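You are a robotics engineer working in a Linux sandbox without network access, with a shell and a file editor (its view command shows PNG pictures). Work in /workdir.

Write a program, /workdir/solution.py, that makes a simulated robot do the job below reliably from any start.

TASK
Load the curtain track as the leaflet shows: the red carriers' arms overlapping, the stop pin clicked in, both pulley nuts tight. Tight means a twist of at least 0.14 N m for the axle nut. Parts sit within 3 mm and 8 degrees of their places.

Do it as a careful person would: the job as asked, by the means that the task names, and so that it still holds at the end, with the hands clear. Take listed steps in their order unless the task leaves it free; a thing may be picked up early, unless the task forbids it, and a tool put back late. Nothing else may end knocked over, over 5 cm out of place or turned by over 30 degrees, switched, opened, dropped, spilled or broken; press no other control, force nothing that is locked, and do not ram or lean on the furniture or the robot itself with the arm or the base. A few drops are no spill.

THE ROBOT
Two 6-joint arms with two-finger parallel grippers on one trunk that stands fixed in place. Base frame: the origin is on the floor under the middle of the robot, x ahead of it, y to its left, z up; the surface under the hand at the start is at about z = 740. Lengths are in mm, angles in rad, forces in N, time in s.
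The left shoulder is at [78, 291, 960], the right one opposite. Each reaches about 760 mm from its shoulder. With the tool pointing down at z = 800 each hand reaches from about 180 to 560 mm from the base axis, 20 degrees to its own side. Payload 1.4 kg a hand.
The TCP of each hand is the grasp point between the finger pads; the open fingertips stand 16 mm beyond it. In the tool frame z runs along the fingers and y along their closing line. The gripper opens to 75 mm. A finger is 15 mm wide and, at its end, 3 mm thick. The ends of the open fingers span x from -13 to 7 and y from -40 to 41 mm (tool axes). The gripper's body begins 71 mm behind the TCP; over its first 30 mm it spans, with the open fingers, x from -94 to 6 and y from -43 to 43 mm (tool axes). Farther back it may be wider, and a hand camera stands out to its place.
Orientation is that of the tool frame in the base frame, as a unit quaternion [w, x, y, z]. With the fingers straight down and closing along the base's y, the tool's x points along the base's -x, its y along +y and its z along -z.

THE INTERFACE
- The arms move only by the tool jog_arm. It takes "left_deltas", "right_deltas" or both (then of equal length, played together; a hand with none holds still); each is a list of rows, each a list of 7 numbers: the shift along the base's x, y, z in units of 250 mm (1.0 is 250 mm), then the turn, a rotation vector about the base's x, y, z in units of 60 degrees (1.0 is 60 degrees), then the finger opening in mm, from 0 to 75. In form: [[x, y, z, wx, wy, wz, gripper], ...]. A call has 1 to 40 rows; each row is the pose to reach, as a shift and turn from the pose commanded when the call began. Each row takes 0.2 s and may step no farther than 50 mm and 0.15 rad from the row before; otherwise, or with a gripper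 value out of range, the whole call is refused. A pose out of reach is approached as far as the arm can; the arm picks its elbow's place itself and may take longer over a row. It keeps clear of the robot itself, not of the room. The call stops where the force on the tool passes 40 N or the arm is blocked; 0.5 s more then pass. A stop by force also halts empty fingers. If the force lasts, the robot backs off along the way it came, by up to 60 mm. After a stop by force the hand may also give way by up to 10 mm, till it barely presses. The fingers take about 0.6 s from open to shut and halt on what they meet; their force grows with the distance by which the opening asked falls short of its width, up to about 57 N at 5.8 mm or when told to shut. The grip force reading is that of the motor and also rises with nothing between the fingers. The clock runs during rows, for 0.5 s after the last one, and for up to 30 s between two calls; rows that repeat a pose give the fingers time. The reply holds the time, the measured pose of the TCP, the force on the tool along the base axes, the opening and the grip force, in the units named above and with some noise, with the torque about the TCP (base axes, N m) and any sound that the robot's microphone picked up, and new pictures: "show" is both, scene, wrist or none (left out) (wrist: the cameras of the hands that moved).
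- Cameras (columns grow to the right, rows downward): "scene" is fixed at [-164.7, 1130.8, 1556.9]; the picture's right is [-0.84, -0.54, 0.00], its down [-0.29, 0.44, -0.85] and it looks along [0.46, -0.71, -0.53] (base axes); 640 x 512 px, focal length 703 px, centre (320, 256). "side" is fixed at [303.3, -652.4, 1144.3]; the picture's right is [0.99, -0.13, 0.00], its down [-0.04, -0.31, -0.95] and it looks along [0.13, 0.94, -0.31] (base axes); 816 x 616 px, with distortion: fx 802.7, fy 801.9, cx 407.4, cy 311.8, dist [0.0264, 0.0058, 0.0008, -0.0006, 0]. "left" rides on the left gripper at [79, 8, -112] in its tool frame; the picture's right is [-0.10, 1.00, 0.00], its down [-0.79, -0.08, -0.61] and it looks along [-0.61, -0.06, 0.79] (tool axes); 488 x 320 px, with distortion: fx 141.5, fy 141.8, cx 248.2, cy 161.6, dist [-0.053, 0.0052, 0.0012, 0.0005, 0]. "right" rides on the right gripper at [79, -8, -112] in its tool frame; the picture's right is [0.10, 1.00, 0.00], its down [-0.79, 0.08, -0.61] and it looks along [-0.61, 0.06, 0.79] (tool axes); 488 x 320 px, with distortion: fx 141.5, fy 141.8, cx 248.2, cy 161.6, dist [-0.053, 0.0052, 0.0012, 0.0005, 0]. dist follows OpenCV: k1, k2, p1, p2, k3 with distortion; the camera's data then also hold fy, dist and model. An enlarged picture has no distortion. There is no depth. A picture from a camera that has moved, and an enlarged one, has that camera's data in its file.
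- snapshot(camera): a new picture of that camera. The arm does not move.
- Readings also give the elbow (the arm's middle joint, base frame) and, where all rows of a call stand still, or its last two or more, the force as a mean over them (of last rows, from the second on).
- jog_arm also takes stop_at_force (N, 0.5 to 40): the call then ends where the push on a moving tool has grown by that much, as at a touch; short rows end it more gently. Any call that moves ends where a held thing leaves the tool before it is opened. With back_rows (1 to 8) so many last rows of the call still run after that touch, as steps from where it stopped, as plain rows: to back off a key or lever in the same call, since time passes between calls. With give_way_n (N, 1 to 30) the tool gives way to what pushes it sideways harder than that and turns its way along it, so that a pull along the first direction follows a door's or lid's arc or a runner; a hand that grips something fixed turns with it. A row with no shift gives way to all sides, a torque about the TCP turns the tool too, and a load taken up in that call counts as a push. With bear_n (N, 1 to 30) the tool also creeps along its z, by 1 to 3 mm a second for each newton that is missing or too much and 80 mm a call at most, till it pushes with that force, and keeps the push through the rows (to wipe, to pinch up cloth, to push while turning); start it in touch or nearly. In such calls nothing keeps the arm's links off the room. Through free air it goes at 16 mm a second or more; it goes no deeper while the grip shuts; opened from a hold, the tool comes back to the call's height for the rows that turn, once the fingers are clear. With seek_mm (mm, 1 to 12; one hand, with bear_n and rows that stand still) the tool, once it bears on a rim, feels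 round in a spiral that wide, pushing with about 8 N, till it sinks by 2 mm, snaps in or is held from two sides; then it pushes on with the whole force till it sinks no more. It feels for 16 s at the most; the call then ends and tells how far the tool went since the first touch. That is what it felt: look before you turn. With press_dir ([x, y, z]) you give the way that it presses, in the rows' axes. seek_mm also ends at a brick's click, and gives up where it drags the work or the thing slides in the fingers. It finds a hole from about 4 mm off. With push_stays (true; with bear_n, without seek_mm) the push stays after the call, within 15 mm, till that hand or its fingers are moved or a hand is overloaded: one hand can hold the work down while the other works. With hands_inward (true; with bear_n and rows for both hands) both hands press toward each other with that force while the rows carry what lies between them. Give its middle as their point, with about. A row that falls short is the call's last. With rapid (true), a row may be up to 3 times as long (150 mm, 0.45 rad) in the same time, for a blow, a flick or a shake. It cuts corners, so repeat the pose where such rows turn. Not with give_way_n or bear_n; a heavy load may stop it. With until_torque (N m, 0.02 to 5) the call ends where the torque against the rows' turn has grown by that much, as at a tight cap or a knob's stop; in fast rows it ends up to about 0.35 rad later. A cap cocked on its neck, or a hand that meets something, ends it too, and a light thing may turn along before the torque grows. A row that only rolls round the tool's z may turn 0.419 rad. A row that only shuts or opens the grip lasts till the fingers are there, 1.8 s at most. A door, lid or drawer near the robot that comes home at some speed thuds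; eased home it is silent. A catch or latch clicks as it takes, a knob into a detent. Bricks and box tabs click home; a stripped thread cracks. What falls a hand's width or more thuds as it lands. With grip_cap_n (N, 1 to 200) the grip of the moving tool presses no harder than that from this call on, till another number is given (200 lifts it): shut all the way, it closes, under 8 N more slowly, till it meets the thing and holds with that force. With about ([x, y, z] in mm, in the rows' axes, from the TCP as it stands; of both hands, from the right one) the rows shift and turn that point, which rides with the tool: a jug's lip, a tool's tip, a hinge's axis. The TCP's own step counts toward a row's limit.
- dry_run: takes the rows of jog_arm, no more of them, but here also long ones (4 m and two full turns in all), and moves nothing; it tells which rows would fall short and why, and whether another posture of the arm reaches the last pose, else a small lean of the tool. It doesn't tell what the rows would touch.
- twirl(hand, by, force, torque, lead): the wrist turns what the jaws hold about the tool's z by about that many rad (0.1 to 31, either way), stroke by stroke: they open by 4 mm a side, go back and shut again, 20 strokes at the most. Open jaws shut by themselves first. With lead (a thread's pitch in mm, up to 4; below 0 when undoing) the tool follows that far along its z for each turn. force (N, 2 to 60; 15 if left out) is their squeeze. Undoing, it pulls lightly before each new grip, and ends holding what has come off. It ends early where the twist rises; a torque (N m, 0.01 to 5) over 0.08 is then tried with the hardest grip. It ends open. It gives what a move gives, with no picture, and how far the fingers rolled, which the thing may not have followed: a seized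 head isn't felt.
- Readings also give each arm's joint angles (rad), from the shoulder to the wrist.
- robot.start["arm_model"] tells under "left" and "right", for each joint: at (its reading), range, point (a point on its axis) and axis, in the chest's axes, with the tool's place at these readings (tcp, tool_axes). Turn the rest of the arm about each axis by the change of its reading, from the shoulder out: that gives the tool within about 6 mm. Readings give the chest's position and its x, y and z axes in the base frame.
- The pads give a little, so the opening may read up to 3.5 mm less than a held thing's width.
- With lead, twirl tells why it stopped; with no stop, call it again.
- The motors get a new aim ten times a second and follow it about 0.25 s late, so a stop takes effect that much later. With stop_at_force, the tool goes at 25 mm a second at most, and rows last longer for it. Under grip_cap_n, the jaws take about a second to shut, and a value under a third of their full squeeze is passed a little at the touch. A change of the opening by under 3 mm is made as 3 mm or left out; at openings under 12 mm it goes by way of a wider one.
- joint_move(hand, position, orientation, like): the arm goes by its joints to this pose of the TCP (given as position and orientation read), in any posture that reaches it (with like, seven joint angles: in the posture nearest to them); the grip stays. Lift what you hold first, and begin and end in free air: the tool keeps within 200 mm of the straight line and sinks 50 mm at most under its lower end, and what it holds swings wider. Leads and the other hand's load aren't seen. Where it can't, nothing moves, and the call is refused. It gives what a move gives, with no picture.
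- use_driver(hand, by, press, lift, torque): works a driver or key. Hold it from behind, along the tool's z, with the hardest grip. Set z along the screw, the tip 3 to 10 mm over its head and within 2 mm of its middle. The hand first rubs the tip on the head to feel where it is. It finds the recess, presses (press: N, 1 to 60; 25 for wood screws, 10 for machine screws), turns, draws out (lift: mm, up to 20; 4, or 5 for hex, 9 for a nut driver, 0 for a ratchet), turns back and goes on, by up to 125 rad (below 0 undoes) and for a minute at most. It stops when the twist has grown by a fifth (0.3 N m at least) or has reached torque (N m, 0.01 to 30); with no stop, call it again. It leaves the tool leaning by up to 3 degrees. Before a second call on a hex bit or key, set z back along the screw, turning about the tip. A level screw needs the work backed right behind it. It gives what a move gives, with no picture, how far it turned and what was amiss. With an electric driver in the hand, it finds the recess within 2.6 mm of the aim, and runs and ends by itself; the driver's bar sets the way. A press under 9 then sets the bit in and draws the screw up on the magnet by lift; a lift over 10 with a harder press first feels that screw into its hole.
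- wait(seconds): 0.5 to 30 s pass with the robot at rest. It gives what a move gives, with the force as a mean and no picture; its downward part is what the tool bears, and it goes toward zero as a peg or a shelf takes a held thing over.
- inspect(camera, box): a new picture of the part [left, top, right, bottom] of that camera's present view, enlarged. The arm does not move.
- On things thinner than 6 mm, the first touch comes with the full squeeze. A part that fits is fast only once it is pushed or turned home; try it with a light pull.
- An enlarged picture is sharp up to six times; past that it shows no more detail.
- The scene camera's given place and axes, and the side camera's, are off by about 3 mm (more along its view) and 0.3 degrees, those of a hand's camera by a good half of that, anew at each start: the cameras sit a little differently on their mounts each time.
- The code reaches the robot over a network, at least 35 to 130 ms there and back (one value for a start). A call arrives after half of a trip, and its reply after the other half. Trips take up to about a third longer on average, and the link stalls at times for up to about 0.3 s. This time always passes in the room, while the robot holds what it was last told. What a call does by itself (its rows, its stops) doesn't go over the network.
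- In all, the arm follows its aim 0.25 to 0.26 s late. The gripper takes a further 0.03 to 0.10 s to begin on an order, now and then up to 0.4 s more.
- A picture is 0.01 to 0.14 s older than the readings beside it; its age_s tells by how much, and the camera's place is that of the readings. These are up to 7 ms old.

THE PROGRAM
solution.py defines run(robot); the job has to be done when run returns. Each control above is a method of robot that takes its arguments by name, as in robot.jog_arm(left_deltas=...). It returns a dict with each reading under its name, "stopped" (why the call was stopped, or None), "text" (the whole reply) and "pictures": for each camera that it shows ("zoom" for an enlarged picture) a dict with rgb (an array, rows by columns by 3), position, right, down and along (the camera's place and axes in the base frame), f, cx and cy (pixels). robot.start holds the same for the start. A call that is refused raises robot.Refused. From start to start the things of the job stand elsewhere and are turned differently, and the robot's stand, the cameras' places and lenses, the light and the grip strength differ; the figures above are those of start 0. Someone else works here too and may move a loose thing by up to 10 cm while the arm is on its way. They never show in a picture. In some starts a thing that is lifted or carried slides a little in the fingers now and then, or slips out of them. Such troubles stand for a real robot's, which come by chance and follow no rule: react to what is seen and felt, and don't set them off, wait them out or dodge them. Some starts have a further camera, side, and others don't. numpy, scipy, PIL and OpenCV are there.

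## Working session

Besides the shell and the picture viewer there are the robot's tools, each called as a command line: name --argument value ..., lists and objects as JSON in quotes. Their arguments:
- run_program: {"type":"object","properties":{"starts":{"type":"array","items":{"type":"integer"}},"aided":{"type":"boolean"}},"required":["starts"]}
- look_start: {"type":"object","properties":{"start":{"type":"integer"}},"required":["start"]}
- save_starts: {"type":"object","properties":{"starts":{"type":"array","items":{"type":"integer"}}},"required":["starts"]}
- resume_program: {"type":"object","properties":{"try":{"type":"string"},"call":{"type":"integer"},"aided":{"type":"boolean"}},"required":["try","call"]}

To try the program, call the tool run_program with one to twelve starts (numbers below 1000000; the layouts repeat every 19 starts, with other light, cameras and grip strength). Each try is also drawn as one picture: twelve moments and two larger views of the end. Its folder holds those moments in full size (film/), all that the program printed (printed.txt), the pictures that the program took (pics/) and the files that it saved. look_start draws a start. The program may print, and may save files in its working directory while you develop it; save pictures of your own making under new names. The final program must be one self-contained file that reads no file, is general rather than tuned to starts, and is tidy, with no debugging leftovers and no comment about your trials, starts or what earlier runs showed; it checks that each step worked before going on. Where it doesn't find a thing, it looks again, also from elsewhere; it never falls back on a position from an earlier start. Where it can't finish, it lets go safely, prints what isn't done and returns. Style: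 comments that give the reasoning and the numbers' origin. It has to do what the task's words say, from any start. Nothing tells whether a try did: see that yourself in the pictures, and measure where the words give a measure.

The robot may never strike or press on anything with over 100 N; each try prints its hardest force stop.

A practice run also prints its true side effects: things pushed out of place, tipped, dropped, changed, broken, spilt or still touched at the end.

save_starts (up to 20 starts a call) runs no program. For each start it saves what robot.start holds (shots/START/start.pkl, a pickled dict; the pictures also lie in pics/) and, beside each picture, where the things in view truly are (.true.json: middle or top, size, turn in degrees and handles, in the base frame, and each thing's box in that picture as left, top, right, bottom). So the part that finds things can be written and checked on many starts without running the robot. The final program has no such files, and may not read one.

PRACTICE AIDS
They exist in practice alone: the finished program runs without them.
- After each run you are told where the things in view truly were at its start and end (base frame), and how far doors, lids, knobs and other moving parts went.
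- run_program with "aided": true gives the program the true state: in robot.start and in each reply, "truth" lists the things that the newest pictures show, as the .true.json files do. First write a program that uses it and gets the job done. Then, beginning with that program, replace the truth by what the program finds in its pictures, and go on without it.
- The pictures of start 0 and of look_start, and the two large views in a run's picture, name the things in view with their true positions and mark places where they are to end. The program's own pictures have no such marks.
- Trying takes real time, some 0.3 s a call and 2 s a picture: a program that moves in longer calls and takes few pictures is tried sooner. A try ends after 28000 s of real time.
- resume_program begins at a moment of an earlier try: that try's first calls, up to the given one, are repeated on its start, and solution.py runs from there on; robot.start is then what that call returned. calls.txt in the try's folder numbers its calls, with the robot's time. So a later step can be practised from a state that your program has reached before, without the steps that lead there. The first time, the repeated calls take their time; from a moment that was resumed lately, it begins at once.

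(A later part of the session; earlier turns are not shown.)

```bash
cd /workdir && cat src/50_bench.py
```

```text
# ---------------------------------------------------------------------------------------------
# The bench: what is believed to stand where
# ---------------------------------------------------------------------------------------------

class Kind:
    """A sort of part: how many the kit has, and at what height, how wide and from which headings it is gripped.

    For one that has fallen over, `falls` are the turns by which it may lie (degrees, give or take 8) and
    `handles` where it can be gripped then: how far up it, along which of its axes, and how wide it is there.
    """

    def __init__(self, name, shape, count, grip_z, width, headings, falls, handles):
        self.name, self.shape, self.count = name, shape, count
        self.grip_z, self.width, self.headings = grip_z, width, headings
        self.falls, self.handles = np.array(falls) * DEG, handles

    def grip(self, heading, lean, forward=0.0):
        """The hand's pose in the part's axes."""
        return upright(0, 0, self.grip_z, heading * DEG) @ pose((forward, 0, 0)) @ tool(0, lean * DEG) @ PINCH


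def runner_kind(name, shape, count, falls):
    eye, foot = 2 * EYE_RADIUS, shape.solids[0]
    handles = [(EYE_Z, 1, eye), (EYE_Z + 4, 1, eye), (EYE_Z, 0, EYE_THICKNESS)]
    handles += [(FOOT_HEIGHT / 2, axis, size) for axis, size in enumerate(foot.high - foot.low)]
    return Kind(name, shape, count, EYE_Z - 1.5, eye, (0, 180), falls, handles)


def round_kind(name, shape, count, below_top, radius, falls):
    height = shape.high[2]
    handles = [(height - 5, 1, 2 * radius), (height / 2, 2, height)]
    return Kind(name, shape, count, height - below_top, 2 * radius, ANY_HEADING, falls, handles)


PINCH = pose((-1, 0, -9))  # a part is taken 6 mm from the fingers' ends
ANY_HEADING = range(-180, 180, 15)
GLIDERS = runner_kind("glider", GLIDER, 8, falls=[(0, 97, 0), (97, 0, 0)])
CARRIERS = runner_kind("carrier", CARRIER, 2, falls=[(0, 95, 0), (0, -97, 0), (-103, 0, 0)])
PINS = round_kind("stop pin", PIN, 1, 3, PIN_HEAD_RADIUS, falls=[(0, 90, 0), (0, 180, 0)])
PULLEYS = round_kind("pulley", PULLEY, 2, 1.5, PULLEY_RADIUS, falls=[(0, 90, 0)])
NUTS = round_kind("nut", NUT, 2, 3.5, NUT_RADIUS, falls=[(0, 90, 0), (0, 180, 0)])
RUNNERS, DISCS = (GLIDERS, CARRIERS), (PULLEYS, NUTS)

# How far a part may be from where it is believed: shifts and turns along the table's axes.
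ON_TABLE = (6, 6, 0.2, 0.003, 0.003, 0.2)
FALLEN = (6, 6, 2, 0.07, 0.07, 0.2)
IN_CHANNEL = (0.7, 6, 0.2, 0.003, 0.003, 0.03)
ON_AXIS = (0.7, 0.7, 4, 0.02, 0.02, 0.001)


class Part:
    def __init__(self, kind, T):
        self.kind, self.shape, self.T = kind, kind.shape, T
        self.place = None    # once it is in or on the track: how far along it belongs
        self.holder = None   # the arm that holds it
        self.in_hand = None  # its pose in that hand's axes
        self.chosen = 0      # how often a hand has gone for it

    @property
    def pose(self):
        return self.holder.hand @ self.in_hand if self.holder else self.T

    @property
    def fallen(self):
        return tilt_of(self.T) > 45 * DEG

    @property
    def perched(self):
        return self.shape.lowest(self.T) > TABLE_Z + 10

    def settled(self):
        """Its pose once it is let go on the table and has rocked to the nearest tilt at which it can rest."""
        tilt, most = tilt_of(self.pose), 104 if self.kind in RUNNERS else 90  # a runner's eye may sink to the table
        rest = np.clip(tilt, 90 * DEG, most * DEG) if tilt > 45 * DEG else 0
        rock = pose(turn=unit(np.cross(self.pose[:3, 2], (0, 0, 1))) * (tilt - rest))
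        return upright(*self.pose[:2, 3], TABLE_Z) @ self.shape.resting(turn_of(rock @ self.pose))


class Bench:
    FIXED = np.diag(np.array([0.05, 0.05, 0.05, 1e-4, 1e-4, 1e-4]) ** 2)

    def __init__(self, robot):
        self.robot = robot
        self.left, self.right = self.arms = Arm(robot, "left"), Arm(robot, "right")
        self.track = None
        self.parts = []
        self.blocks = []  # the pin's block, once it is found

    def on_track(self, x, y, z, yaw=0.0):
        return self.track @ upright(x, y, z, yaw)

    def place_of(self, part):
        return apply(inv(self.track), part.pose[:3, 3])

    def bodies(self, but=()):
        return [(TRACK, self.track), *self.blocks] + [(p.shape, p.pose) for p in self.parts if p not in but]

    def hands(self):
        return [(hand_shape(round(arm.opening)), arm.hand) for arm in self.arms]

    def find_track(self, least):
        """Looks for the track, lying across in front of the robot, with the fixed cameras."""
        poses = [upright(x, y, TABLE_Z, yaw) for x, y, yaw in grid((500, 600), (-50, 50, 150), steps(12, 2) * DEG)]
        for camera in [c for c in ("scene", "side") if c in self.robot.start["pictures"]]:
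            view = View(self.robot.snapshot(camera=camera)["pictures"][camera])
            reach = 70 * view.focal[0] / np.linalg.norm(view.eye - (550, 200, TABLE_Z))
            fits = []
            for T in search(view, TRACK, poses, reach, 1.5, keep=6):
                ray = apply(T, (0, CHANNEL_LENGTH / 2, LIP_Z)) - view.eye
                T = shifted(T, ray * (TABLE_Z - T[2, 3]) / ray[2])
                fits.append(Fit([view], TRACK, T, [20, 20, 0.1, 0.002, 0.002, 0.05], scales=(2, 1.5, 1, 0.7)))
            fit = max(fits, key=lambda f: f.support)
            note("track", camera, fit.T[:2, 3], yaw_of(fit.T), fit.support)  # DEV
            if fit.support > least:
                self.track = upright(*fit.T[:2, 3], TABLE_Z, yaw_of(fit.T))
                return True
        return False

    def measure_mount(self, arm):
        """The camera sits a little off on the hand; the fingers in its picture tell by how much."""
        shape = hand_shape(round(arm.opening))
        view = arm.picture(apply(arm.hand, grid((-20, 7), (-50, 50), (-28, 14))))
        fit = locate([view], shape, [arm.hand], [1.7, 1.7, 1.7, 0.003, 0.003, 0.003], reach=6)
        note("mount", arm.side, to_six(inv(arm.hand) @ fit.T), fit.support, fit=fit)  # DEV
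        if fit.support > 0.6:
            arm.mount = inv(fit.T) @ view.T
        return fit.support > 0.6

    def sight_track(self, arm, views, wide=False):
        """Corrects the arm's calibration by where the track shows in these views from its camera."""
        def in_the_way(track):
            moved = track @ inv(self.track)
            return [(p.shape, p.pose if p.holder else moved @ p.T) for p in self.parts] + self.hands()

        calibration = arm.calibration
        G = calibration.slopes(arm.q, arm.drag, self.track)
        doubt = G @ calibration.covariance @ G.T + self.FIXED
        guesses, camera = [self.track], views[0].T
        if wide:  # the hand may be up to some 8 degrees from its reading
            guesses += [camera @ pose((0, 0, z), (0, pan * DEG, roll * DEG)) @ inv(camera) @ self.track
                        for z, pan, roll in grid(steps(9, 9), steps(3, 3), steps(8, 2))]
        rough = locate(views[:1], TRACK, guesses, doubt, 60 if wide else 9, in_the_way(self.track), tries=8 if wide else 2)
        fit = Fit(views, TRACK, self.track, doubt, in_the_way(rough.T), (6, 3, 2, 1.3, 0.9), rough.T)
        note("sight", arm.side, to_six(inv(arm.hand) @ self.track @ inv(fit.T) @ arm.hand) * [1, 1, 1, 57, 57, 57], fit.support, fit.count, fit=fit)  # DEV
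        if fit.support < (0.58 if wide else 0.53) or fit.count < 80:  # true fits reach 0.6 to 0.9
            return False
        calibration.learn(arm.q, arm.drag, self.track, self.FIXED, fit)
        for view in views:
            view.T = arm.hand @ arm.mount
        return True

    def close_up(self, arm, part, margin):
        """An enlarged view of a part and so many mm round it, with the calibration brought up to date."""
        low, high = part.shape.low - margin, part.shape.high + margin
        whole, view = arm.picture(), arm.picture(apply(part.pose, grid(*zip(low, high))), margin=0)
        if len(Outline(whole, TRACK, self.track, self.hands())) > 100 and not self.sight_track(arm, [whole, view]):
            arm.calibration.distrust()
            self.sight_track(arm, [whole, view], wide=True)
        return view

    def sight_part(self, arm, part, doubt, reach):
        """Measures a part from close by; False if it does not stand within reach of where it was."""
        view, calibration = self.close_up(arm, part, reach + 5), arm.calibration
        others = self.bodies(but=[part]) + self.hands()
        if part.kind is NUTS and part.place is None and abs(part.T[2, 2]) > 0.7:  # its collar shows only from close by
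            ways_up = part.T, part.T @ pose((0, 0, DISC_HEIGHT), (0, np.pi, 0))
            part.T = max(ways_up, key=lambda T: locate([view], NUT, [T], along_table(T, FALLEN), reach, others).support)
        own = along_table(part.T, doubt)
        G = calibration.slopes(arm.q, arm.drag, part.T)
        fit = locate([view], part.shape, [part.T], G @ calibration.covariance @ G.T + own, reach, others)
        note("part", to_six(inv(part.T) @ fit.T) * [1, 1, 1, 57, 57, 57], fit.support, fit.count, fit=fit)  # DEV
        if fit.support > 0.5:
            part.T = calibration.learn(arm.q, arm.drag, part.T, own, fit)
        return fit.support > 0.5

    def fit_held(self, part, view, swing):
        """Looks for a part in the fingers, where it may have swung by up to so many degrees."""
        pinch = pose((0, 0, part.kind.grip_z), -turn_of(part.in_hand))
        turns = sorted(grid(steps(swing / 2, 12), steps(swing, 12), [0]) * DEG, key=np.linalg.norm)
        guesses = [part.pose @ pinch @ pose(turn=turn) @ inv(pinch) for turn in turns]
        doubt = (1 + swing / 4) * np.array([1, 1, 1, 0.03, 0.03, 0.03])
        fit = locate([view], part.shape, guesses, doubt, 6 + swing / 8, self.bodies(but=[part]) + self.hands(),
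                     tries=2 + swing // 8)
        note("held", to_six(inv(part.pose) @ fit.T) * [1, 1, 1, 57, 57, 57], fit.support, fit.count, fit=fit)  # DEV
        return fit

    def look(self, part):
        """Measures a held part against the track and the hand; gives its place in the track's axes."""
        view, best, score = self.close_up(part.holder, part, 15), None, 0.4
        for swing in (0, 12, 60):
            fit = self.fit_held(part, view, swing)
            luck = 0.012 * np.sqrt(swing)  # a wider search finds more edges by chance
            if fit.support - luck > score:
                best, score = fit, fit.support - luck
            if score > 0.55:
                break
        if not best:
            raise Failure(f"the {part.kind.name} is not to be seen in the fingers")
        part.in_hand = inv(part.holder.hand) @ best.T
        note("AT", self.place_of(part), part.pose[:2, 2] * 57, wrap(yaw_of(part.pose), np.pi) * 57)  # DEV
        return self.place_of(part)
```

```bash
cd /workdir && cat src/60_handling.py
```

```text
# ---------------------------------------------------------------------------------------------
# Finding, taking and carrying the loose parts
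# ---------------------------------------------------------------------------------------------

Grip = namedtuple("Grip", "merit T width gap room")


class Handling(Bench):
    HOVER = 35.0     # the hand stops this far over a part to look at it
    GAP = 16.0       # the fingers open by this much more than the part is wide
    ROOM = 6.0       # a gap that plain moves are sure to keep
    HOLD = 20.0      # N; ample for parts of a few grams

    def __init__(self, robot):
        super().__init__(robot)
        self.surveys = 0

    def held_by(self, arm):
        return next((part for part in self.parts if part.holder is arm), None)

    def missing(self, kind):
        return kind.count - sum(part.kind is kind for part in self.parts)

    def clears_wrist(self, arm, hand):
        """The wrist's motor, which the hand's shape leaves out, reaches about 48 mm from the fifth joint."""
        joint = arm.chain.frames(arm.calibration.joints(hand, arm.q)[0])[1][4:5]
        return all(shape.distance(apply(inv(T), joint), 58) >= 58 for shape, T in self.bodies(but=[self.held_by(arm)]))

    def travel(self, arm, goal, opening=None):
        """Goes up, across and down to a pose, higher than any part that may stand on the table."""
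        part = self.held_by(arm)
        movers = [(hand_shape(round(max(arm.opening, opening or 0)), True), np.eye(4))]
        movers += [(part.shape, part.in_hand)] if part else []
        bodies = self.bodies(but=[part])

        def raised(T, height):
            lowest = min(shape.lowest(T @ U) for shape, U in movers)
            return arm.nearest(above(T, max(0, TABLE_Z + height - lowest)))

        for height in GLIDER.high[2] + np.array([14, 34, 14 + FLOOR_Z, 90]):
            A, B = raised(arm.hand, height), raised(goal, height)
            way = arm.way(A, B)
            passes = [between(*leg, share) for leg in zip([A, *way], way) for share in np.linspace(0, 1, 24 // len(way))]
            if (all(clearance(shape, T @ U, bodies) > 10 for T in passes for shape, U in movers)
                    and all(self.clears_wrist(arm, T) for T in passes)):
                break
        if A[2, 3] > arm.hand[2, 3] + 3:
            arm.move(A, speed=100)
        arm.move(*way, goal, opening=opening)

    def rest(self, arm):
        """A pose up and aside, out of the other hand's way."""
        return pose((300, 380 if arm is self.left else -380, 980)) @ tool(0, 0)

    def park(self, arm):
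        if np.linalg.norm((arm.hand - self.rest(arm))[:3, 3]) > 40:
            self.travel(arm, self.rest(arm))

    def make_room(self, arm):
        self.park(self.right if arm is self.left else self.left)

    def survey(self, needed):
        """Looks the table over for the parts that are not accounted for, each time from other places.

        From the second time on it also looks under the track, and for fallen parts of the needed kind.
        """
        again, aside = self.surveys > 0, (0, -30, 30, -15, 15)[self.surveys % 5]
        self.surveys += 1
        # Each station: the arm, its y and z in the track's axes, its heading and its lean.
        stations = [(self.right, -160, 200, 0, 0), (self.right, -110, 140, 120, 0), (self.left, 260, 210, 0, 0),
                    (self.left, 90, 200, 0, 0), (self.left, 220, 150, -110, 0), (self.left, 440, 200, 0, 0)]
        stations += [(self.left, y, 90, 0, 45) for y in (500, 350, 200, 50) if again]
        table, charts = apply(self.track, grid(np.arange(-260, 120, 4), np.arange(-300, 620, 4), [0])), []
        for arm, y, z, heading, lean in stations:
            choices = [self.on_track(x, y + aside, z) @ tool(heading * DEG, lean * DEG)
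                       for x in range(-30 if heading else -130, -300, -15)]
            station = next((T for T in choices if arm.joints_for(T) is not None), None)
            if station is None:
                continue
            self.make_room(arm)
            self.travel(arm, station, opening=75)
            if not arm.calibrated:
                self.measure_mount(arm)
            below = upright(*(arm.hand @ arm.mount)[:2, 3], TABLE_Z, heading * DEG)
            field = apply(below, grid((220, 400) if lean else (-20, 270), (-170, 170), (0, 40)))
            views = [arm.picture(), arm.picture(field, margin=0)]
            if self.sight_track(arm, views, wide=not arm.calibrated):
                arm.calibrated = True
            if arm.calibrated:
                charts.append(Chart(views[1], table, self.bodies(), self.hands()))
        for kind in (PINS, CARRIERS, PULLEYS, GLIDERS, NUTS) if charts else ():
            self.find_parts(kind, charts, table, thorough=again and kind is needed)

    def find_parts(self, kind, charts, table, thorough):
        """Looks for parts that stand on the table and, if thorough, for any that have fallen over or onto something."""
        around = np.array(ANY_HEADING) * DEG
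        yaws = {GLIDERS: around[6:18], CARRIERS: around}.get(kind, [0])
        shape, searches = kind.shape, [(table, yaws)]
        if kind is PINS and not self.blocks:  # the kit comes with the pin standing in a block
            shape, searches = PIN_IN_BLOCK, [(table + (0, 0, PIN_IN_BLOCK_Z), yaws)]
        elif thorough:
            searches += [(table, around if np.linalg.norm(fall) < 3 else [0], fall) for fall in kind.falls]
            searches.append((tops(self.bodies(but=[p for p in self.parts if p.kind is not PULLEYS]), table), yaws))
        for T in spot(shape, self.missing(kind), charts, searches):
            part = Part(kind, T)
            self.parts.append(part)
            if kind is PINS and not part.fallen and not part.perched:
                self.blocks = self.blocks or [(PIN_BLOCK, upright(*T[:2, 3], TABLE_Z, yaw_of(self.track)))]
                T[2, 3] = TABLE_Z + PIN_IN_BLOCK_Z * (clearance(PIN, T, self.blocks) < 0)
                for chart in charts:
                    chart.blank(self.blocks[0])

    def reaches(self, arm, hand, way_out=(0, 0, 0)):
        lifted = above(shifted(hand, way_out), 75)
        return (arm.joints_for(hand) is not None and arm.joints_for(lifted, spare=0.6) is not None
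                and self.clears_wrist(arm, hand))

    def room_for_hand(self, part, hand, width, gap, way_out=(0, 0, 0)):
        """How near a hand passes to other things, up to ROOM, that comes down to a part, shuts and draws it out."""
        stages = [(width + gap, above(hand, height)) for height in (self.HOVER, 20, 10, 0)] + [(width, hand)]
        if np.any(way_out):
            out = shifted(hand, way_out)
            stages += [(width, T) for T in (between(hand, out, 0.5), out, above(out, 15), above(out, 30))]
        bodies = self.bodies(but=[part])
        return min(clearance(hand_shape(round(opening), True), T, bodies, self.ROOM) for opening, T in stages)

    def clears_table(self, hand):
        """The fingertips may just touch the table; the gripper's body and camera have to stay off it."""
        points = hand_shape(40, True).skeleton
        return (apply(hand, points)[:, 2] > TABLE_Z + np.where(points[:, 2] < -20, self.ROOM, -1.5)).all()

    def grips_for(self, arm, part, headings, leans, least_room):
        """The grips by which an arm can take a part, best first.

        Where room is short the fingers open less, and sit a little askew or off the part's middle.
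        """
        natural = (heading_of(part.T[:3, 3] - arm.chain.points[0]) - yaw_of(part.T)) / DEG
        way_out, grips = self.way_out(part), []
        for heading, lean, skew in grid(headings, leans, (0, -12, 12) if part.kind in RUNNERS else [0]):
            if not self.reaches(arm, part.T @ part.kind.grip(heading + skew, lean), way_out):
                continue
            for gap, forward in grid((self.GAP, 9), (0, -3, 3, -6, 6)):
                T = part.kind.grip(heading + skew, lean, forward)
                room = self.room_for_hand(part, part.T @ T, part.kind.width, gap, way_out)
                fuss = (abs(wrap(heading - natural, 360)) / 50 + abs(lean - leans[0]) / 20 + abs(skew) / 10
                        + abs(forward) / 6 + (self.GAP - gap) / 10)
                if room > least_room:
                    grips.append(Grip(room - fuss, T, part.kind.width, gap, room))
                if room >= self.ROOM:
                    break
        return sorted(grips, key=lambda grip: -grip.merit)

    def grips_for_fallen(self, arm, part):
        """The grips by which an arm can take a fallen part; best are those that come most from its top."""
        way_out, body, grips = self.way_out(part), [(part.shape, part.T)], []
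        level = [(z, part.T[:3, axis], width) for z, axis, width in part.kind.handles if abs(part.T[2, axis]) < 0.5]
        for (rank, (z, closing, width)), side, lean in product(enumerate(level), (-90, 90), range(-29, 50, 7)):
            shape, heading = hand_shape(round(width + self.GAP), True), heading_of(closing) + side * DEG
            hand = pose(apply(part.T, (0, 0, z))) @ tool(heading, lean * DEG) @ PINCH
            hand = above(hand, max(0, TABLE_Z + 0.5 - shape.lowest(hand)))
            if width == FOOT_HEIGHT:  # one finger has to stay above the stem
                hand = next((T for T in (above(hand, h) for h in range(20)) if clearance(shape, T, body) > 1), hand)
            if not self.clears_table(hand) or not self.reaches(arm, hand, way_out):
                continue
            T, room = inv(part.T) @ hand, self.room_for_hand(part, hand, width, self.GAP, way_out)
            if room > -1 and clearance(shape, hand, body) > 0.5:
                grips.append(Grip(room - rank - 4 * T[2, 2], T, width, self.GAP, room))
        return sorted(grips, key=lambda grip: -grip.merit)

    def way_out(self, part):
        """How far to draw a part along the table before it can be lifted: it may reach under the track."""
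        bodies = self.bodies(but=[part])

        def merit(by):
            drawn = min(clearance(part.shape, shifted(part.T, share * by), bodies, 1.5) for share in (0.3, 0.6))
            lifted = min(clearance(part.shape, above(shifted(part.T, by), h), bodies[:1], 6) for h in range(8, 60, 8))
            return 2 * drawn + lifted - 0.03 * np.linalg.norm(by)

        if clearance(part.shape, part.T, bodies[:1], 40) >= 40:
            return np.zeros(3)
        return max([np.zeros(3), *(by for length in (8, 16, 28, 45) for by in circle(length, 0, corners=8))], key=merit)

    def confirm(self, arm, part, reach):
        """Measures a loose part anew. One that has been moved is forgotten, and so will be searched for."""
        fallen = part.fallen
        if not self.sight_part(arm, part, FALLEN if fallen else ON_TABLE, reach):
            self.parts.remove(part)
            raise Failure(f"a {part.kind.name} is no longer where it was")
        if part.fallen != fallen:
            raise Failure(f"the {part.kind.name} is the other way up")

    def take(self, part, arm, grip):
        """Picks a part up, looking twice on the way whether it is still there."""
        note("TAKE", arm.side, part.kind.name, part.T[:3, 3], yaw_of(part.T) / DEG, grip.merit, grip.gap, grip.room)  # DEV
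        self.make_room(arm)
        self.travel(arm, above(part.T @ grip.T, self.HOVER), opening=grip.width + grip.gap)
        self.confirm(arm, part, reach=14)
        arm.move(above(part.T @ grip.T, 28), speed=60)
        if grip.room < self.ROOM or grip.gap < self.GAP:
            arm.aim(above(part.T @ grip.T, 28), (1, 1, 4))
        arm.move(part.T @ grip.T, speed=50)
        self.confirm(arm, part, reach=6)
        way_out = self.way_out(part)
        arm.aim(part.T @ grip.T, (1.5, 2, 1.5), tries=4)
        self.grasp(arm, part, grip.width)
        free = shifted(arm.hand, way_out)
        if way_out.any():
            arm.move(free, speed=30)
            arm.aim(free, (2, 2, 4), tries=3)
        arm.move(above(free, 70), speed=80)

    def pinch(self, arm, part, width, force):
        arm.fingers(0, force)
        if not -4 < arm.opening - width < 1.5:  # the pads give by up to 3.5 mm
            raise Failure(f"the fingers missed the {part.kind.name}")

    def grasp(self, arm, part, width):
        self.pinch(arm, part, width, self.HOLD)
        part.holder, part.in_hand = arm, inv(arm.hand) @ part.T
        if not part.fallen:  # the fingers draw it to their middle
            part.in_hand[1, 3] -= apply(part.in_hand, (0, 0, part.kind.grip_z))[1]

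    def release(self, part, T, gap):
        """Lets go of a part that rests at T and rises from it."""
        arm = part.holder
        part.holder, part.T = None, T
        arm.fingers(max(part.kind.width, arm.opening) + gap)
        arm.move(above(arm.hand, self.HOVER), speed=60)

    def ways_to_stand(self, part, grip, headings):
        """How a part may be turned when it is stood on the table with this grip, the handiest way first."""
        closing = grip[:3, 1]
        if abs(closing[2]) > 0.5:
            return []
        if part.kind not in RUNNERS:  # a round part is turned as suits the hand
            headings = [heading_of(closing) / DEG - 90]
        # Let go, a part rocks upright from up to about 44 degrees; the pin does not.
        tilts = (0, 10, -10, 20, -20, 28, -28) if part.fallen and part.kind is not PINS else [0]
        return [upright(0, 0, 0, (turn - heading) * DEG) @ part.shape.resting(closing * (1, 1, 0) * tilt * DEG)
                for tilt, turn, heading in grid(tilts, (0, 20, -20, 45, -45, 90, -90, 115, -115), headings)]

    def ways_to_lie(self, part):
        """A fallen part is laid on its side and across, since to the sides a hand can lean farthest."""
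        if tilt_of(part.T) > 135 * DEG:
            sides = [part.shape.resting((0, tilt * DEG, 0)) for tilt in (95, -95, 105, -105)]
        else:
            sides = [part.shape.resting(turn_of(upright(0, 0, 0, -heading_of(part.T[:3, 2])) @ part.T))]
        return [upright(0, 0, 0, turn * DEG) @ side for side in sides for turn in (90, -90) if part.fallen]

    def place_for(self, arm, part, grip, ways):
        """The handiest place before the track, well clear of all else, to set a part down in one of these ways."""
        bodies = self.bodies(but=[part])
        spots = sorted(grid(np.arange(-180, -70, 25), np.arange(-60, 480, 25)),
                       key=lambda xy: np.linalg.norm(xy - self.place_of(part)[:2]))
        ways = [way for way in ways if self.clears_table(above(way @ grip, TABLE_Z))]
        for T in (self.on_track(*xy, 0) @ way for way in ways for xy in spots):
            if (clearance(part.shape, T, bodies, 20) >= 20 and self.reaches(arm, T @ grip)
                    and self.room_for_hand(part, T @ grip, part.kind.width, self.GAP) >= self.ROOM):
                return T
        return None

    def set_down(self, part, headings):
        """Stands a held part on the table; if that cannot be, it is laid down, or put down as it hangs."""
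        arm, grip = part.holder, inv(part.in_hand)
        hanging = part.shape.resting(turn_of(tool(0, 25 * DEG) @ part.in_hand))
        T = self.place_for(arm, part, grip, [*self.ways_to_stand(part, grip, headings), *self.ways_to_lie(part), hanging])
        if T is None:
            raise Failure(f"there is no place to set the {part.kind.name} down")
        note("SET DOWN", T[:3, 3], yaw_of(T) / DEG, tilt_of(T) / DEG, arm.joints_for(T @ inv(part.in_hand)))  # DEV
        self.travel(arm, above(T, 20) @ grip)
        self.look(part)
        arm.aim(above(T, 20) @ inv(part.in_hand), (2, 2, 3), part.in_hand[:3, 3], tries=4)
        arm.move(above(T, -2) @ inv(part.in_hand), speed=30)
        self.release(part, part.settled(), self.GAP)

    def touches(self, part):
        """Where fingertips can drag a part, and how good their hold is: a disc's bore, or near the edges of its top."""
        top = tops([(part.shape, part.T)], part.T[:3, 3] + grid(steps(56, 1.5), steps(56, 1.5), [0]))
        inner = top[(np.linalg.norm(top - top[:, None], axis=2) < 3.3).sum(1) == 13]  # as many as lie within 3 mm
        edges = [(inner[(inner @ way).argmax()], 0) for way in circle(1, 0, corners=12) if len(inner)]
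        return edges + [(apply(part.T, (0, 0, DISC_HEIGHT - 4)), 8)] * (part.kind in DISCS and not part.fallen)

    def choose_drag(self, part):
        """The arm, the pose of its shut hand and the shift by which a part is best drawn into the open."""
        bodies, fingers, drags = self.bodies(but=[part]), hand_shape(0, True), []

        def gain(by):
            rubs = min(clearance(part.shape, shifted(part.T, share * by), bodies, 1) for share in (0.3, 0.6, 1))
            free = np.mean([clearance(part.shape, above(shifted(part.T, far * by), h), bodies, 20)
                            for far, h in product((1, 1.5), (0, FLOOR_Z - 7))])
            return 5 * rubs + 2 * free - 0.1 * by[0]

        pulls = sorted(((gain(by), by) for by in circle(30, 0, corners=12)), key=lambda pull: -pull[0])[:4]
        touches, body = self.touches(part), [(part.shape, part.T)]
        # Rolled onto their sides, the fingers are thin enough to reach a little way under the track.
        for heading, (lean, roll) in product(steps(90, 15), ((45, 0), (25, 0), (52, 90), (52, -90))):
            turn = tool(heading * DEG, lean * DEG) @ pose(turn=(0, 0, roll * DEG))
            corners = apply(turn, fingers.skeleton)
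            tip = corners[corners[:, 2] < corners[:, 2].min() + 0.5].mean(0)
            for point, hold in touches:
                hand = shifted(turn, point - tip)
                room = min(clearance(fingers, above(hand, height), bodies, self.ROOM) for height in (0, 5))
                if room < 1 or not self.clears_table(hand) or clearance(fingers, above(hand, 6), body) < 0:
                    continue
                for (merit, by), arm in product(pulls, self.arms):
                    merit += hold - abs(roll) / 10
                    if (not drags or merit + 3 * room > drags[-1][0]) and self.reaches(arm, hand, by):
                        least = min(room, self.room_for_hand(part, shifted(hand, by), 0, 0),
                                    clearance(fingers, above(shifted(hand, by / 2), 5), bodies))
                        if least >= 1 and (not drags or merit + 3 * least > drags[-1][0]):
                            drags.append((merit + 3 * least, arm, hand, by))
        if not drags:
            self.parts.remove(part)  # it may have been seen wrongly, and so will be searched for anew
            raise Failure(f"no hand can get at the {part.kind.name} where it is")
        return drags[-1][1:]

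    def drag(self, part):
        """Draws a part that cannot be gripped where it is along the table, with the fingertips pressed on it."""
        arm, hand, by = self.choose_drag(part)
        note("DRAG", arm.side, hand[:3, 3] - part.T[:3, 3], hand[:3, 2] * 10, by)  # DEV
        self.make_room(arm)
        self.travel(arm, above(shifted(hand, by), 20), opening=0)
        believed = part.T
        self.confirm(arm, part, reach=14)
        hand = shifted(hand, (part.T - believed)[:3, 3])
        over = above(hand, 5 + max(0, apply(part.T, part.shape.corners)[:, 2].max() - hand_shape(0, True).lowest(hand)) * (not part.fallen and part.kind in DISCS))
        arm.move(shifted(over, by), over, speed=20)
        arm.aim(over, (1.2, 1.2, 2))
        arm.move(hand, speed=20, down=2)
        arm.move(shifted(hand, by), speed=20, down=3)
        part.T = shifted(part.T, (arm.hand - hand)[:3, 3] * (0.8, 0.8, 0))  # the tips may slip a little
        arm.move(above(arm.hand, self.HOVER), speed=60)
        arm.fingers(part.kind.width + self.GAP)
        self.confirm(arm, part, reach=25)

    def choose_grip(self, arm, part, headings, leans):
        """A grip with which this arm can fit the part; else one by which either can move it nearer."""
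        for grip in [] if part.fallen else self.grips_for(arm, part, headings, leans, least_room=2):
            return arm, grip
        helpers = sorted(self.arms, key=lambda a: np.linalg.norm(a.chain.points[0] - part.T[:3, 3]))
        for standing, helper in product((True, False) if part.fallen else [True], helpers):
            for grip in (self.grips_for_fallen(helper, part) if part.fallen else
                         self.grips_for(helper, part, part.kind.headings, (25, 20, 30, 10, 40, 0, 50), least_room=-1)):
                ways = self.ways_to_stand(part, grip.T, headings) if standing else self.ways_to_lie(part)
                if self.place_for(helper, part, grip.T, ways) is not None:
                    return helper, grip
        return None

    def choose_part(self, kind, headings):
        """The loose part to go for next.

        One that has fallen onto the track is in the way and goes first; then those that face the right
        way, from the track's far end. One that has given trouble waits till the others have had a turn.
        """
        def order(part):
            facing = max(np.cos(yaw_of(part.T) + heading * DEG) for heading in headings) > 0
            return not part.perched, part.chosen, part.fallen, not facing, -part.T[1, 3]

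        if self.missing(kind):
            self.survey(kind)
        loose = [part for part in self.parts if part.kind is kind and part.place is None]
        if not loose:
            raise Failure(f"no {kind.name} is to be seen")
        part = min(loose, key=order)
        part.chosen += 1
        return part

    def fetch(self, arm, kind, headings, leans):
        """Gets a loose part of this kind into the hand, with one of the grips that fitting it needs."""
        part = self.held_by(self.left) or self.held_by(self.right) or self.choose_part(kind, headings)
        for _ in range(6):
            if not part.holder:
                choice = self.choose_grip(arm, part, headings, leans)
                if not choice:
                    self.drag(part)
                    continue
                self.take(part, *choice)
            self.look(part)
            off = min(np.linalg.norm(turn_of(part.in_hand @ kind.grip(heading, leans[0]))) for heading in headings)
            lean = np.arctan2(-part.in_hand[0, 2], -part.in_hand[2, 2]) / DEG
            if part.holder is arm and off < 20 * DEG and abs(lean - leans[0]) < 7:
                return part
            self.set_down(part, headings)
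        raise Failure(f"the {kind.name} cannot be gripped as it has to be")
```

```bash
cd /workdir && cat src/70_job.py src/90_run.py
```

```text
# ---------------------------------------------------------------------------------------------
# The steps of the leaflet
# ---------------------------------------------------------------------------------------------

class Assembly(Handling):
    LEAN, PIN_LEAN = 38, 50  # degrees; the arms do not reach the track with less
    FRONT = -75.0       # in the track's x: a pulley's radius before its wooden feet
    EYE_GAP = 6.5       # so open, a finger stands midway between two eyes
    RUNNER_GAP = 0.7    # between the runners, measured on the leaflet's view from above
    PITCH = 1.25        # M8
    TWIST = 0.25        # N m: the 0.14 asked for, plus the up to 0.11 that a loose nut reads from joint friction

    def holding(self, part, x, y, z, heading=0.0, pitch=0.0):
        """The hand's pose that has its part upright at this place on the track, the hand so headed."""
        own = heading_of(part.in_hand[1, :3]) - np.pi / 2  # from the fingers' closing line in the part's axes
        if part.kind in RUNNERS:
            own = np.pi * round(own / np.pi)
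        return self.on_track(x, y, z) @ pose(turn=(pitch, 0, 0)) @ upright(0, 0, 0, heading * DEG - own) @ inv(part.in_hand)

    def line_up(self, part, x, y, z, heading, tolerance):
        """Brings a held part to a place close by, in the air or in light touch, till the camera shows it there."""
        arm = part.holder
        arm.move(self.holding(part, x, y, z, heading), speed=30)
        for _ in range(3):
            arm.aim(self.holding(part, x, y, z, heading), (0.8 * tolerance, 0.8 * tolerance, 3), part.in_hand[:3, 3])
            if abs(self.look(part)[:2] - (x, y)).max() < tolerance:
                break

    def carry(self, part, x, y, z, heading, tolerance):
        """Carries a held part to just above a place on the track.

        The way leads along the track's front: what fell under or behind it would be out of reach.
        """
        arm, (from_x, from_y, _) = part.holder, self.place_of(part)
        if from_y > 0 and abs(y - from_y) > 120:
            for corner in (from_y, y) if from_x > self.FRONT else (y,):
                self.travel(arm, arm.nearest(self.holding(part, self.FRONT, corner, 70, heading)))
        self.travel(arm, self.holding(part, x, y, z + 15, heading))
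        self.look(part)
        self.line_up(part, x, y, z + 5, heading, tolerance)

    def fitted(self, kind, place):
        return next((part for part in self.parts if part.kind is kind and part.place == place), None)

    def over(self, part, heading, lean, height):
        """The hand's pose for a part that is in or on the track, so far above where it would grip."""
        return self.on_track(*self.place_of(part) + (0, 0, height)) @ part.kind.grip(heading, lean)

    def examine(self, arm, part, heading, lean, gap):
        """Measures a part that is in or on the track, from above it; gives its place."""
        self.make_room(arm)
        self.travel(arm, self.over(part, heading, lean, self.HOVER), opening=part.kind.width + gap)
        believed, (doubt, axis) = part.T, (IN_CHANNEL, 1) if part.kind in RUNNERS else (ON_AXIS, 2)
        for slid in (0, -7, 7, -14, 14):
            part.T = shifted(believed, slid * self.track[:3, axis])
            if self.sight_part(arm, part, doubt, 6):
                return self.place_of(part)
        part.T = believed
        if part.kind not in RUNNERS:  # it must have fallen off, and so will be searched for
            self.parts.remove(part)
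        raise Failure(f"the {part.kind.name} is not to be seen on the track")

    def take_again(self, arm, part, heading, lean, gap):
        self.examine(arm, part, heading, lean, gap)
        arm.aim(self.over(part, heading, lean, 28), (1.5, 0.8, 4))
        arm.move(self.over(part, heading, lean, 0), speed=30)
        self.grasp(arm, part, part.kind.width)
        self.look(part)

    # Gliders and carriers

    def load_runner(self, kind, headings, place):
        """Stands a glider or carrier on the ledge and slides it down the channel to its place."""
        arm, part = self.left, self.fitted(kind, place)
        if not part:
            part = self.fetch(arm, kind, headings, self.LEAN + np.array([0, -4, 4]))
            start = -part.shape.high[1] - 5
            self.carry(part, 0, start, FLOOR_Z, 0, tolerance=2)
            self.line_up(part, 0, start, FLOOR_Z - 1.5, 0, tolerance=1.4)
            arm.move(self.holding(part, 0, start + 22, FLOOR_Z - 2), speed=20)
            if self.look(part)[1] < start + 11:
                arm.move(self.holding(part, 0, start, FLOOR_Z), speed=30)
                raise Failure(f"the {kind.name} caught on the track's mouth")
            part.place = place
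        if part.holder:
            self.slide(part)
        self.check_runner(part)

    def slide(self, part):
        """Slides a held runner along the channel and leaves it at its place.

        Pushed by its tall eye, the foot tips and wedges under the lips; so it is held half way up its
        play of 1.5 mm and tilted a little the other way. Short moves keep a jam harmless.
        """
        arm = part.holder

        def riding(y, way):
            return self.holding(part, 0, y, FLOOR_Z + 1.3, pitch=way * 0.4 / (part.shape.high[1] - 3))

        y = self.place_of(part)[1]
        for count in range(24):
            way, rest = np.sign(part.place - y), abs(part.place - y)
            if rest < 0.9:
                break
            goal = y + way * min(40 if y > 15 else 20, rest)
            if rest > 5:
                arm.move(riding(goal, way), speed=50 if rest > 40 else 30)
            else:
                arm.aim(shifted(arm.hand, (goal - y) * self.track[:3, 1]), (3, 0.6, 3), part.in_hand[:3, 3])
            y = self.place_of(part)[1]
            jammed = abs(goal - y) > 10
            if jammed:
                note("JAM")  # DEV
                arm.move(riding(self.look(part)[1] - 5 * way, way), speed=30)
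            if jammed or rest < 80 or count % 2:
                y = self.look(part)[1]
        self.release(part, self.on_track(0, y, FLOOR_Z, yaw_of(inv(self.track) @ part.pose)), self.EYE_GAP)

    def check_runner(self, part):
        """Measures where a runner stands in the channel, and takes it again if it is not well within 3 mm."""
        for limit in (1.5, 1.5, 2.2):
            y = self.examine(self.left, part, 0, self.LEAN, self.EYE_GAP)[1]
            note("FINAL", part.place, self.place_of(part) - (0, part.place, 0))  # DEV
            if abs(y - part.place) < limit:
                return
            self.take_again(self.left, part, 0, self.LEAN, self.EYE_GAP)
            self.slide(part)
        raise Failure(f"the {part.kind.name} does not stay at its place")

    def check_runners(self):
        for part in sorted((part for part in self.parts if part.kind in RUNNERS), key=lambda p: -p.place):
            if part.holder:
                self.slide(part)
            self.check_runner(part)

    # The stop pin

    def pin_heading(self):
        """The fingers have to close across the track, as the pin's head all but touches the last glider."""
        home = self.on_track(0, PIN_HOLE_Y, PIN_HOME_Z)
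        return next((h for h in (70, 65, 60, 55) if self.reaches(self.right, home @ PINS.grip(h, self.PIN_LEAN))), 50)

    def insert_pin(self, heading):
        """Lowers the pin through the slot, a little short of its hole so as to pass the last glider's eye."""
        arm, short = self.right, PIN_HOLE_Y - 3
        part = self.fetch(arm, PINS, ANY_HEADING, [self.PIN_LEAN])
        self.carry(part, 0, short - 3, LIP_Z, heading, tolerance=1.2)
        self.line_up(part, 0, short, LIP_Z - 2, heading, tolerance=1.2)
        aside = 0.0
        for _ in range(3):
            arm.move(self.holding(part, aside, short, FLOOR_Z + 7, heading), speed=25)
            x, _, z = self.look(part)
            if z < LIP_Z - 5:
                part.place = PIN_HOLE_Y
                return part
            aside = -2 * np.sign(x)  # the slot leaves 1 mm a side; a tip that sits on one lip is drawn off it
        raise Failure("the pin did not pass the slot")

    def press_pin(self, part, heading):
        """Bears down on the pin, harder each time, till its catch gives way and it jumps home by 7 mm."""
        arm, y = part.holder, PIN_HOLE_Y - 0.5  # under load the hand creeps ahead
        arm.fingers(0, 200)
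        if self.place_of(part)[2] > FLOOR_Z - 2:
            self.line_up(part, 0, y, FLOOR_Z + 4, heading, tolerance=1.2)  # from here down the catch resists
            arm.move(self.holding(part, 0, y, FLOOR_Z + 1, heading), speed=20)
        *tip, z = self.look(part)
        unloaded = copy.deepcopy(arm.calibration)
        try:
            for force in range(4, 36, 4):  # the catch takes up to about 25 N; calls stop at 40
                if z > FLOOR_Z - 2 and np.linalg.norm(np.subtract(tip, (0, PIN_HOLE_Y))) > 2.1:
                    raise Failure("the pin stands beside its hole")  # the hole is 2 mm wider a side than the tip
                arm.move(self.holding(part, 0, y, z - 1, heading), speed=20, down=force)
                *tip, z = self.look(part)
                if z < PIN_HOME_Z + 1.5 and ("snap" in arm.heard or force > 25):
                    break
        finally:
            arm.calibration = unloaded  # what it has learned meanwhile is how the links bend
        arm.move(self.holding(part, 0, y, z, heading), speed=20)
        self.release(part, self.on_track(0, PIN_HOLE_Y, z), gap=10)

    def fit_pin(self):
        arm, heading = self.right, self.pin_heading()
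        part = self.fitted(PINS, PIN_HOLE_Y) or self.insert_pin(heading)
        if not part.holder:
            self.take_again(arm, part, heading, self.PIN_LEAN, gap=10)
        self.press_pin(part, heading)
        if self.examine(arm, part, heading, self.PIN_LEAN, gap=10)[2] > PIN_HOME_Z + 1.1:
            raise Failure("the pin has not clicked in")
        note("PIN", self.place_of(part))  # DEV

    # Pulleys and nuts

    def headings_at(self, kind, y, z):
        """The first and the last heading from which the left hand can hold a part on this axle."""
        good = [h for h in range(-50, 60, 5)
                if self.left.joints_for(self.on_track(AXLE_X, y, z) @ kind.grip(h, self.LEAN), spare=1.5) is not None]
        if not good:
            raise Failure("the axle is out of reach")
        return max(good), min(good)

    def fit_pulley(self, y):
        """Lowers a pulley over the thin stud, centres it anew, and lowers it over the axle's shoulder."""
        arm, part, heading = self.left, self.fitted(PULLEYS, y), np.mean(self.headings_at(PULLEYS, y, FLOOR_Z))
        if not part:
            part = self.fetch(arm, PULLEYS, ANY_HEADING, [self.LEAN])
            self.carry(part, AXLE_X, y, STUD_TOP_Z, heading, tolerance=1.5)
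        elif not part.holder:
            self.take_again(arm, part, heading, self.LEAN, gap=12)
        self.line_up(part, AXLE_X, y, SHOULDER_Z - 1, heading, tolerance=1.0)
        if self.place_of(part)[2] > STUD_TOP_Z - 3:
            raise Failure("the pulley did not go over the stud")
        part.place = y
        arm.move(self.holding(part, AXLE_X, y, FLOOR_Z, heading), speed=25)
        self.release(part, self.on_track(AXLE_X, y, FLOOR_Z), gap=12)
        if self.examine(arm, part, heading, self.LEAN, gap=12)[2] > FLOOR_Z + 2:
            raise Failure("the pulley is not down on its axle")
        note("PULLEY", self.place_of(part))  # DEV

    def start_nut(self, y):
        """Centres a nut on its stud's tip, where it drops on by 4 mm, and turns it under a light push."""
        arm = self.left
        part = self.fetch(arm, NUTS, ANY_HEADING, [self.LEAN])
        first, last = self.headings_at(NUTS, y, STUD_TOP_Z)
        middle = (first + last) / 2
        self.carry(part, AXLE_X, y, STUD_TOP_Z + 1, middle, tolerance=1.0)
        for _ in range(4):
            self.line_up(part, AXLE_X, y, STUD_TOP_Z - 2.5, middle, tolerance=1.2)
            if abs(self.place_of(part)[:2] - (AXLE_X, y)).max() < 1.2:
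                break
            self.line_up(part, AXLE_X, y, STUD_TOP_Z + 6, middle, tolerance=1.0)
        arm.move(self.holding(part, AXLE_X, y, STUD_TOP_Z - 4, middle - 20), speed=60, down=4)
        z = self.look(part)[2]
        if z > STUD_TOP_Z - 3:
            raise Failure("the nut did not catch its thread")
        part.holder, part.place, part.T = None, y, self.on_track(AXLE_X, y, z)
        arm.fingers(NUTS.width + 12)
        return part

    def stroke(self, part, first, last):
        """Grips a nut anew and turns it from one heading to another; True if that has made it tight."""
        arm = self.left

        def grip():  # deeper than on the table, as long as the pulley leaves room for the fingertips
            return self.over(part, first, self.LEAN, np.clip(SHOULDER_Z - self.place_of(part)[2], -2, 0))

        arm.move(grip())
        if not self.sight_part(arm, part, ON_AXIS, 6):
            raise Failure("the nut is not between the fingers")
        arm.aim(grip(), (1.8, 2, 1.5), tries=5)
        self.pinch(arm, part, NUTS.width, 40)
        # Near its seat the nut is turned in steps of 6 degrees, and the twist is read after each.
        seating = self.place_of(part)[2] < SHOULDER_Z + self.PITCH / 2
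        axle, start, twists = self.on_track(AXLE_X, part.place, 0), arm.hand, []
        for angle in np.linspace(0, last - first, 2 + seating * (first - last) // 6)[1:]:
            arm.move(axle @ upright(0, 0, 0, angle * DEG) @ inv(axle) @ start, down=2)
            twists.append(arm.torque[2])
            tight = sum(twist > self.TWIST for twist in twists) == 2
            if tight:
                break
        note("STROKE", np.array(twists) * 100, self.place_of(part)[2])  # DEV
        arm.fingers(NUTS.width + 12)
        return tight

    def fit_nut(self, y):
        """Runs a nut down stroke by stroke; the hand has to lean here, so its wrist alone cannot turn it."""
        part = self.fitted(NUTS, y) or self.start_nut(y)
        first, last = self.headings_at(NUTS, y, SHOULDER_Z)
        for heading in (last, first):  # this also calibrates the arm at both ends of the stroke
            self.examine(self.left, part, heading, self.LEAN, gap=12)
        turns = 1.5 * (STUD_TOP_Z - SHOULDER_Z) / self.PITCH
        if not any(self.stroke(part, first, last) for _ in range(int(turns * 360 / (first - last)))):
            raise Failure("the nut does not come tight")

    def plan(self):
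        """The leaflet's steps, each as what it is called, a method and its arguments."""
        todo, edge = [], CHANNEL_LENGTH
        # The second carrier goes in turned round, so that the two arms point at each other and overlap.
        train = [(GLIDERS, (0, 180))] * 4 + [(CARRIERS, (0,)), (CARRIERS, (180,))] + [(GLIDERS, (0, 180))] * 4
        for number, (kind, headings) in enumerate(train, 1):
            half = kind.shape.high[1]
            edge -= self.RUNNER_GAP + 2 * half
            todo.append((f"runner {number} (a {kind.name})", self.load_runner, kind, headings, edge + half))
        todo += [("stop pin", self.fit_pin), ("runners' places behind the pin", self.check_runners)]
        todo += [(f"pulley {number}", self.fit_pulley, y) for number, y in enumerate(AXLE_YS, 1)]
        todo += [(f"axle nut {number}", self.fit_nut, y) for number, y in enumerate(AXLE_YS, 1)]
        return [("finding the track", self.begin), *todo, ("last check of the runners' places", self.check_runners)]

    def begin(self):
        """Finds the track, moving the hands about if they hide it.

        In plain view it fits with 0.7 or more, by chance with 0.3; in the end a part of it will do.
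        """
        for least, (back, inward, up) in product((0.6, 0.45), ((0, 0, 0), (0, 230, 0), (80, -120, 100))):
            for arm in self.arms:
                rest = self.rest(arm)
                arm.move(arm.nearest(shifted(rest, (-back, -inward * np.sign(rest[1, 3]), up))))
            if self.find_track(least):
                return
        raise Failure("the track is not to be seen")

    def attempt(self, what, step, *arguments):
        """Tries a step several times; each one goes on from wherever the part then is."""
        note("STEP", what)  # DEV
        for _ in range(8):
            try:
                self.check_hands()
                step(*arguments)
                return True
            except (Failure, self.robot.Refused, ValueError) as trouble:  # the last is a fit that ran away
                print(f"{what}: {trouble}")
                note("FAILURE", trouble)  # DEV
        return False

    def check_hands(self):
        """Forgets a part that has left the fingers, and opens fingers that were shut in vain."""
        for arm in self.arms:
            arm.synchronise()
            part = self.held_by(arm)
            if part:
                arm.fingers(0, self.HOLD)
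                if arm.opening < 3:
                    part.T, part.holder = part.pose, None
                    if part.place is None:
                        self.parts.remove(part)
            if not self.held_by(arm) and arm.asked_opening == 0:
                arm.fingers(min(75, arm.opening + 8))

    def leave(self, arm):
        """Sets down what a hand still holds and takes the hand away."""
        part = self.held_by(arm)
        if part and part.place is None:
            self.set_down(part, part.kind.headings)
        elif part:
            self.release(part, part.pose, self.EYE_GAP)
        if self.track is not None:
            self.park(arm)


def run(robot):
    job = Assembly(robot)
    todo = job.plan()
    try:
        while todo and job.attempt(*todo[0]):
            todo.pop(0)
    finally:
        for arm in job.arms:
            job.attempt(f"clearing the {arm.side} hand", job.leave, arm)
        print("Not done: " + ", ".join(step[0] for step in todo) if todo else "The curtain track is loaded.")
```

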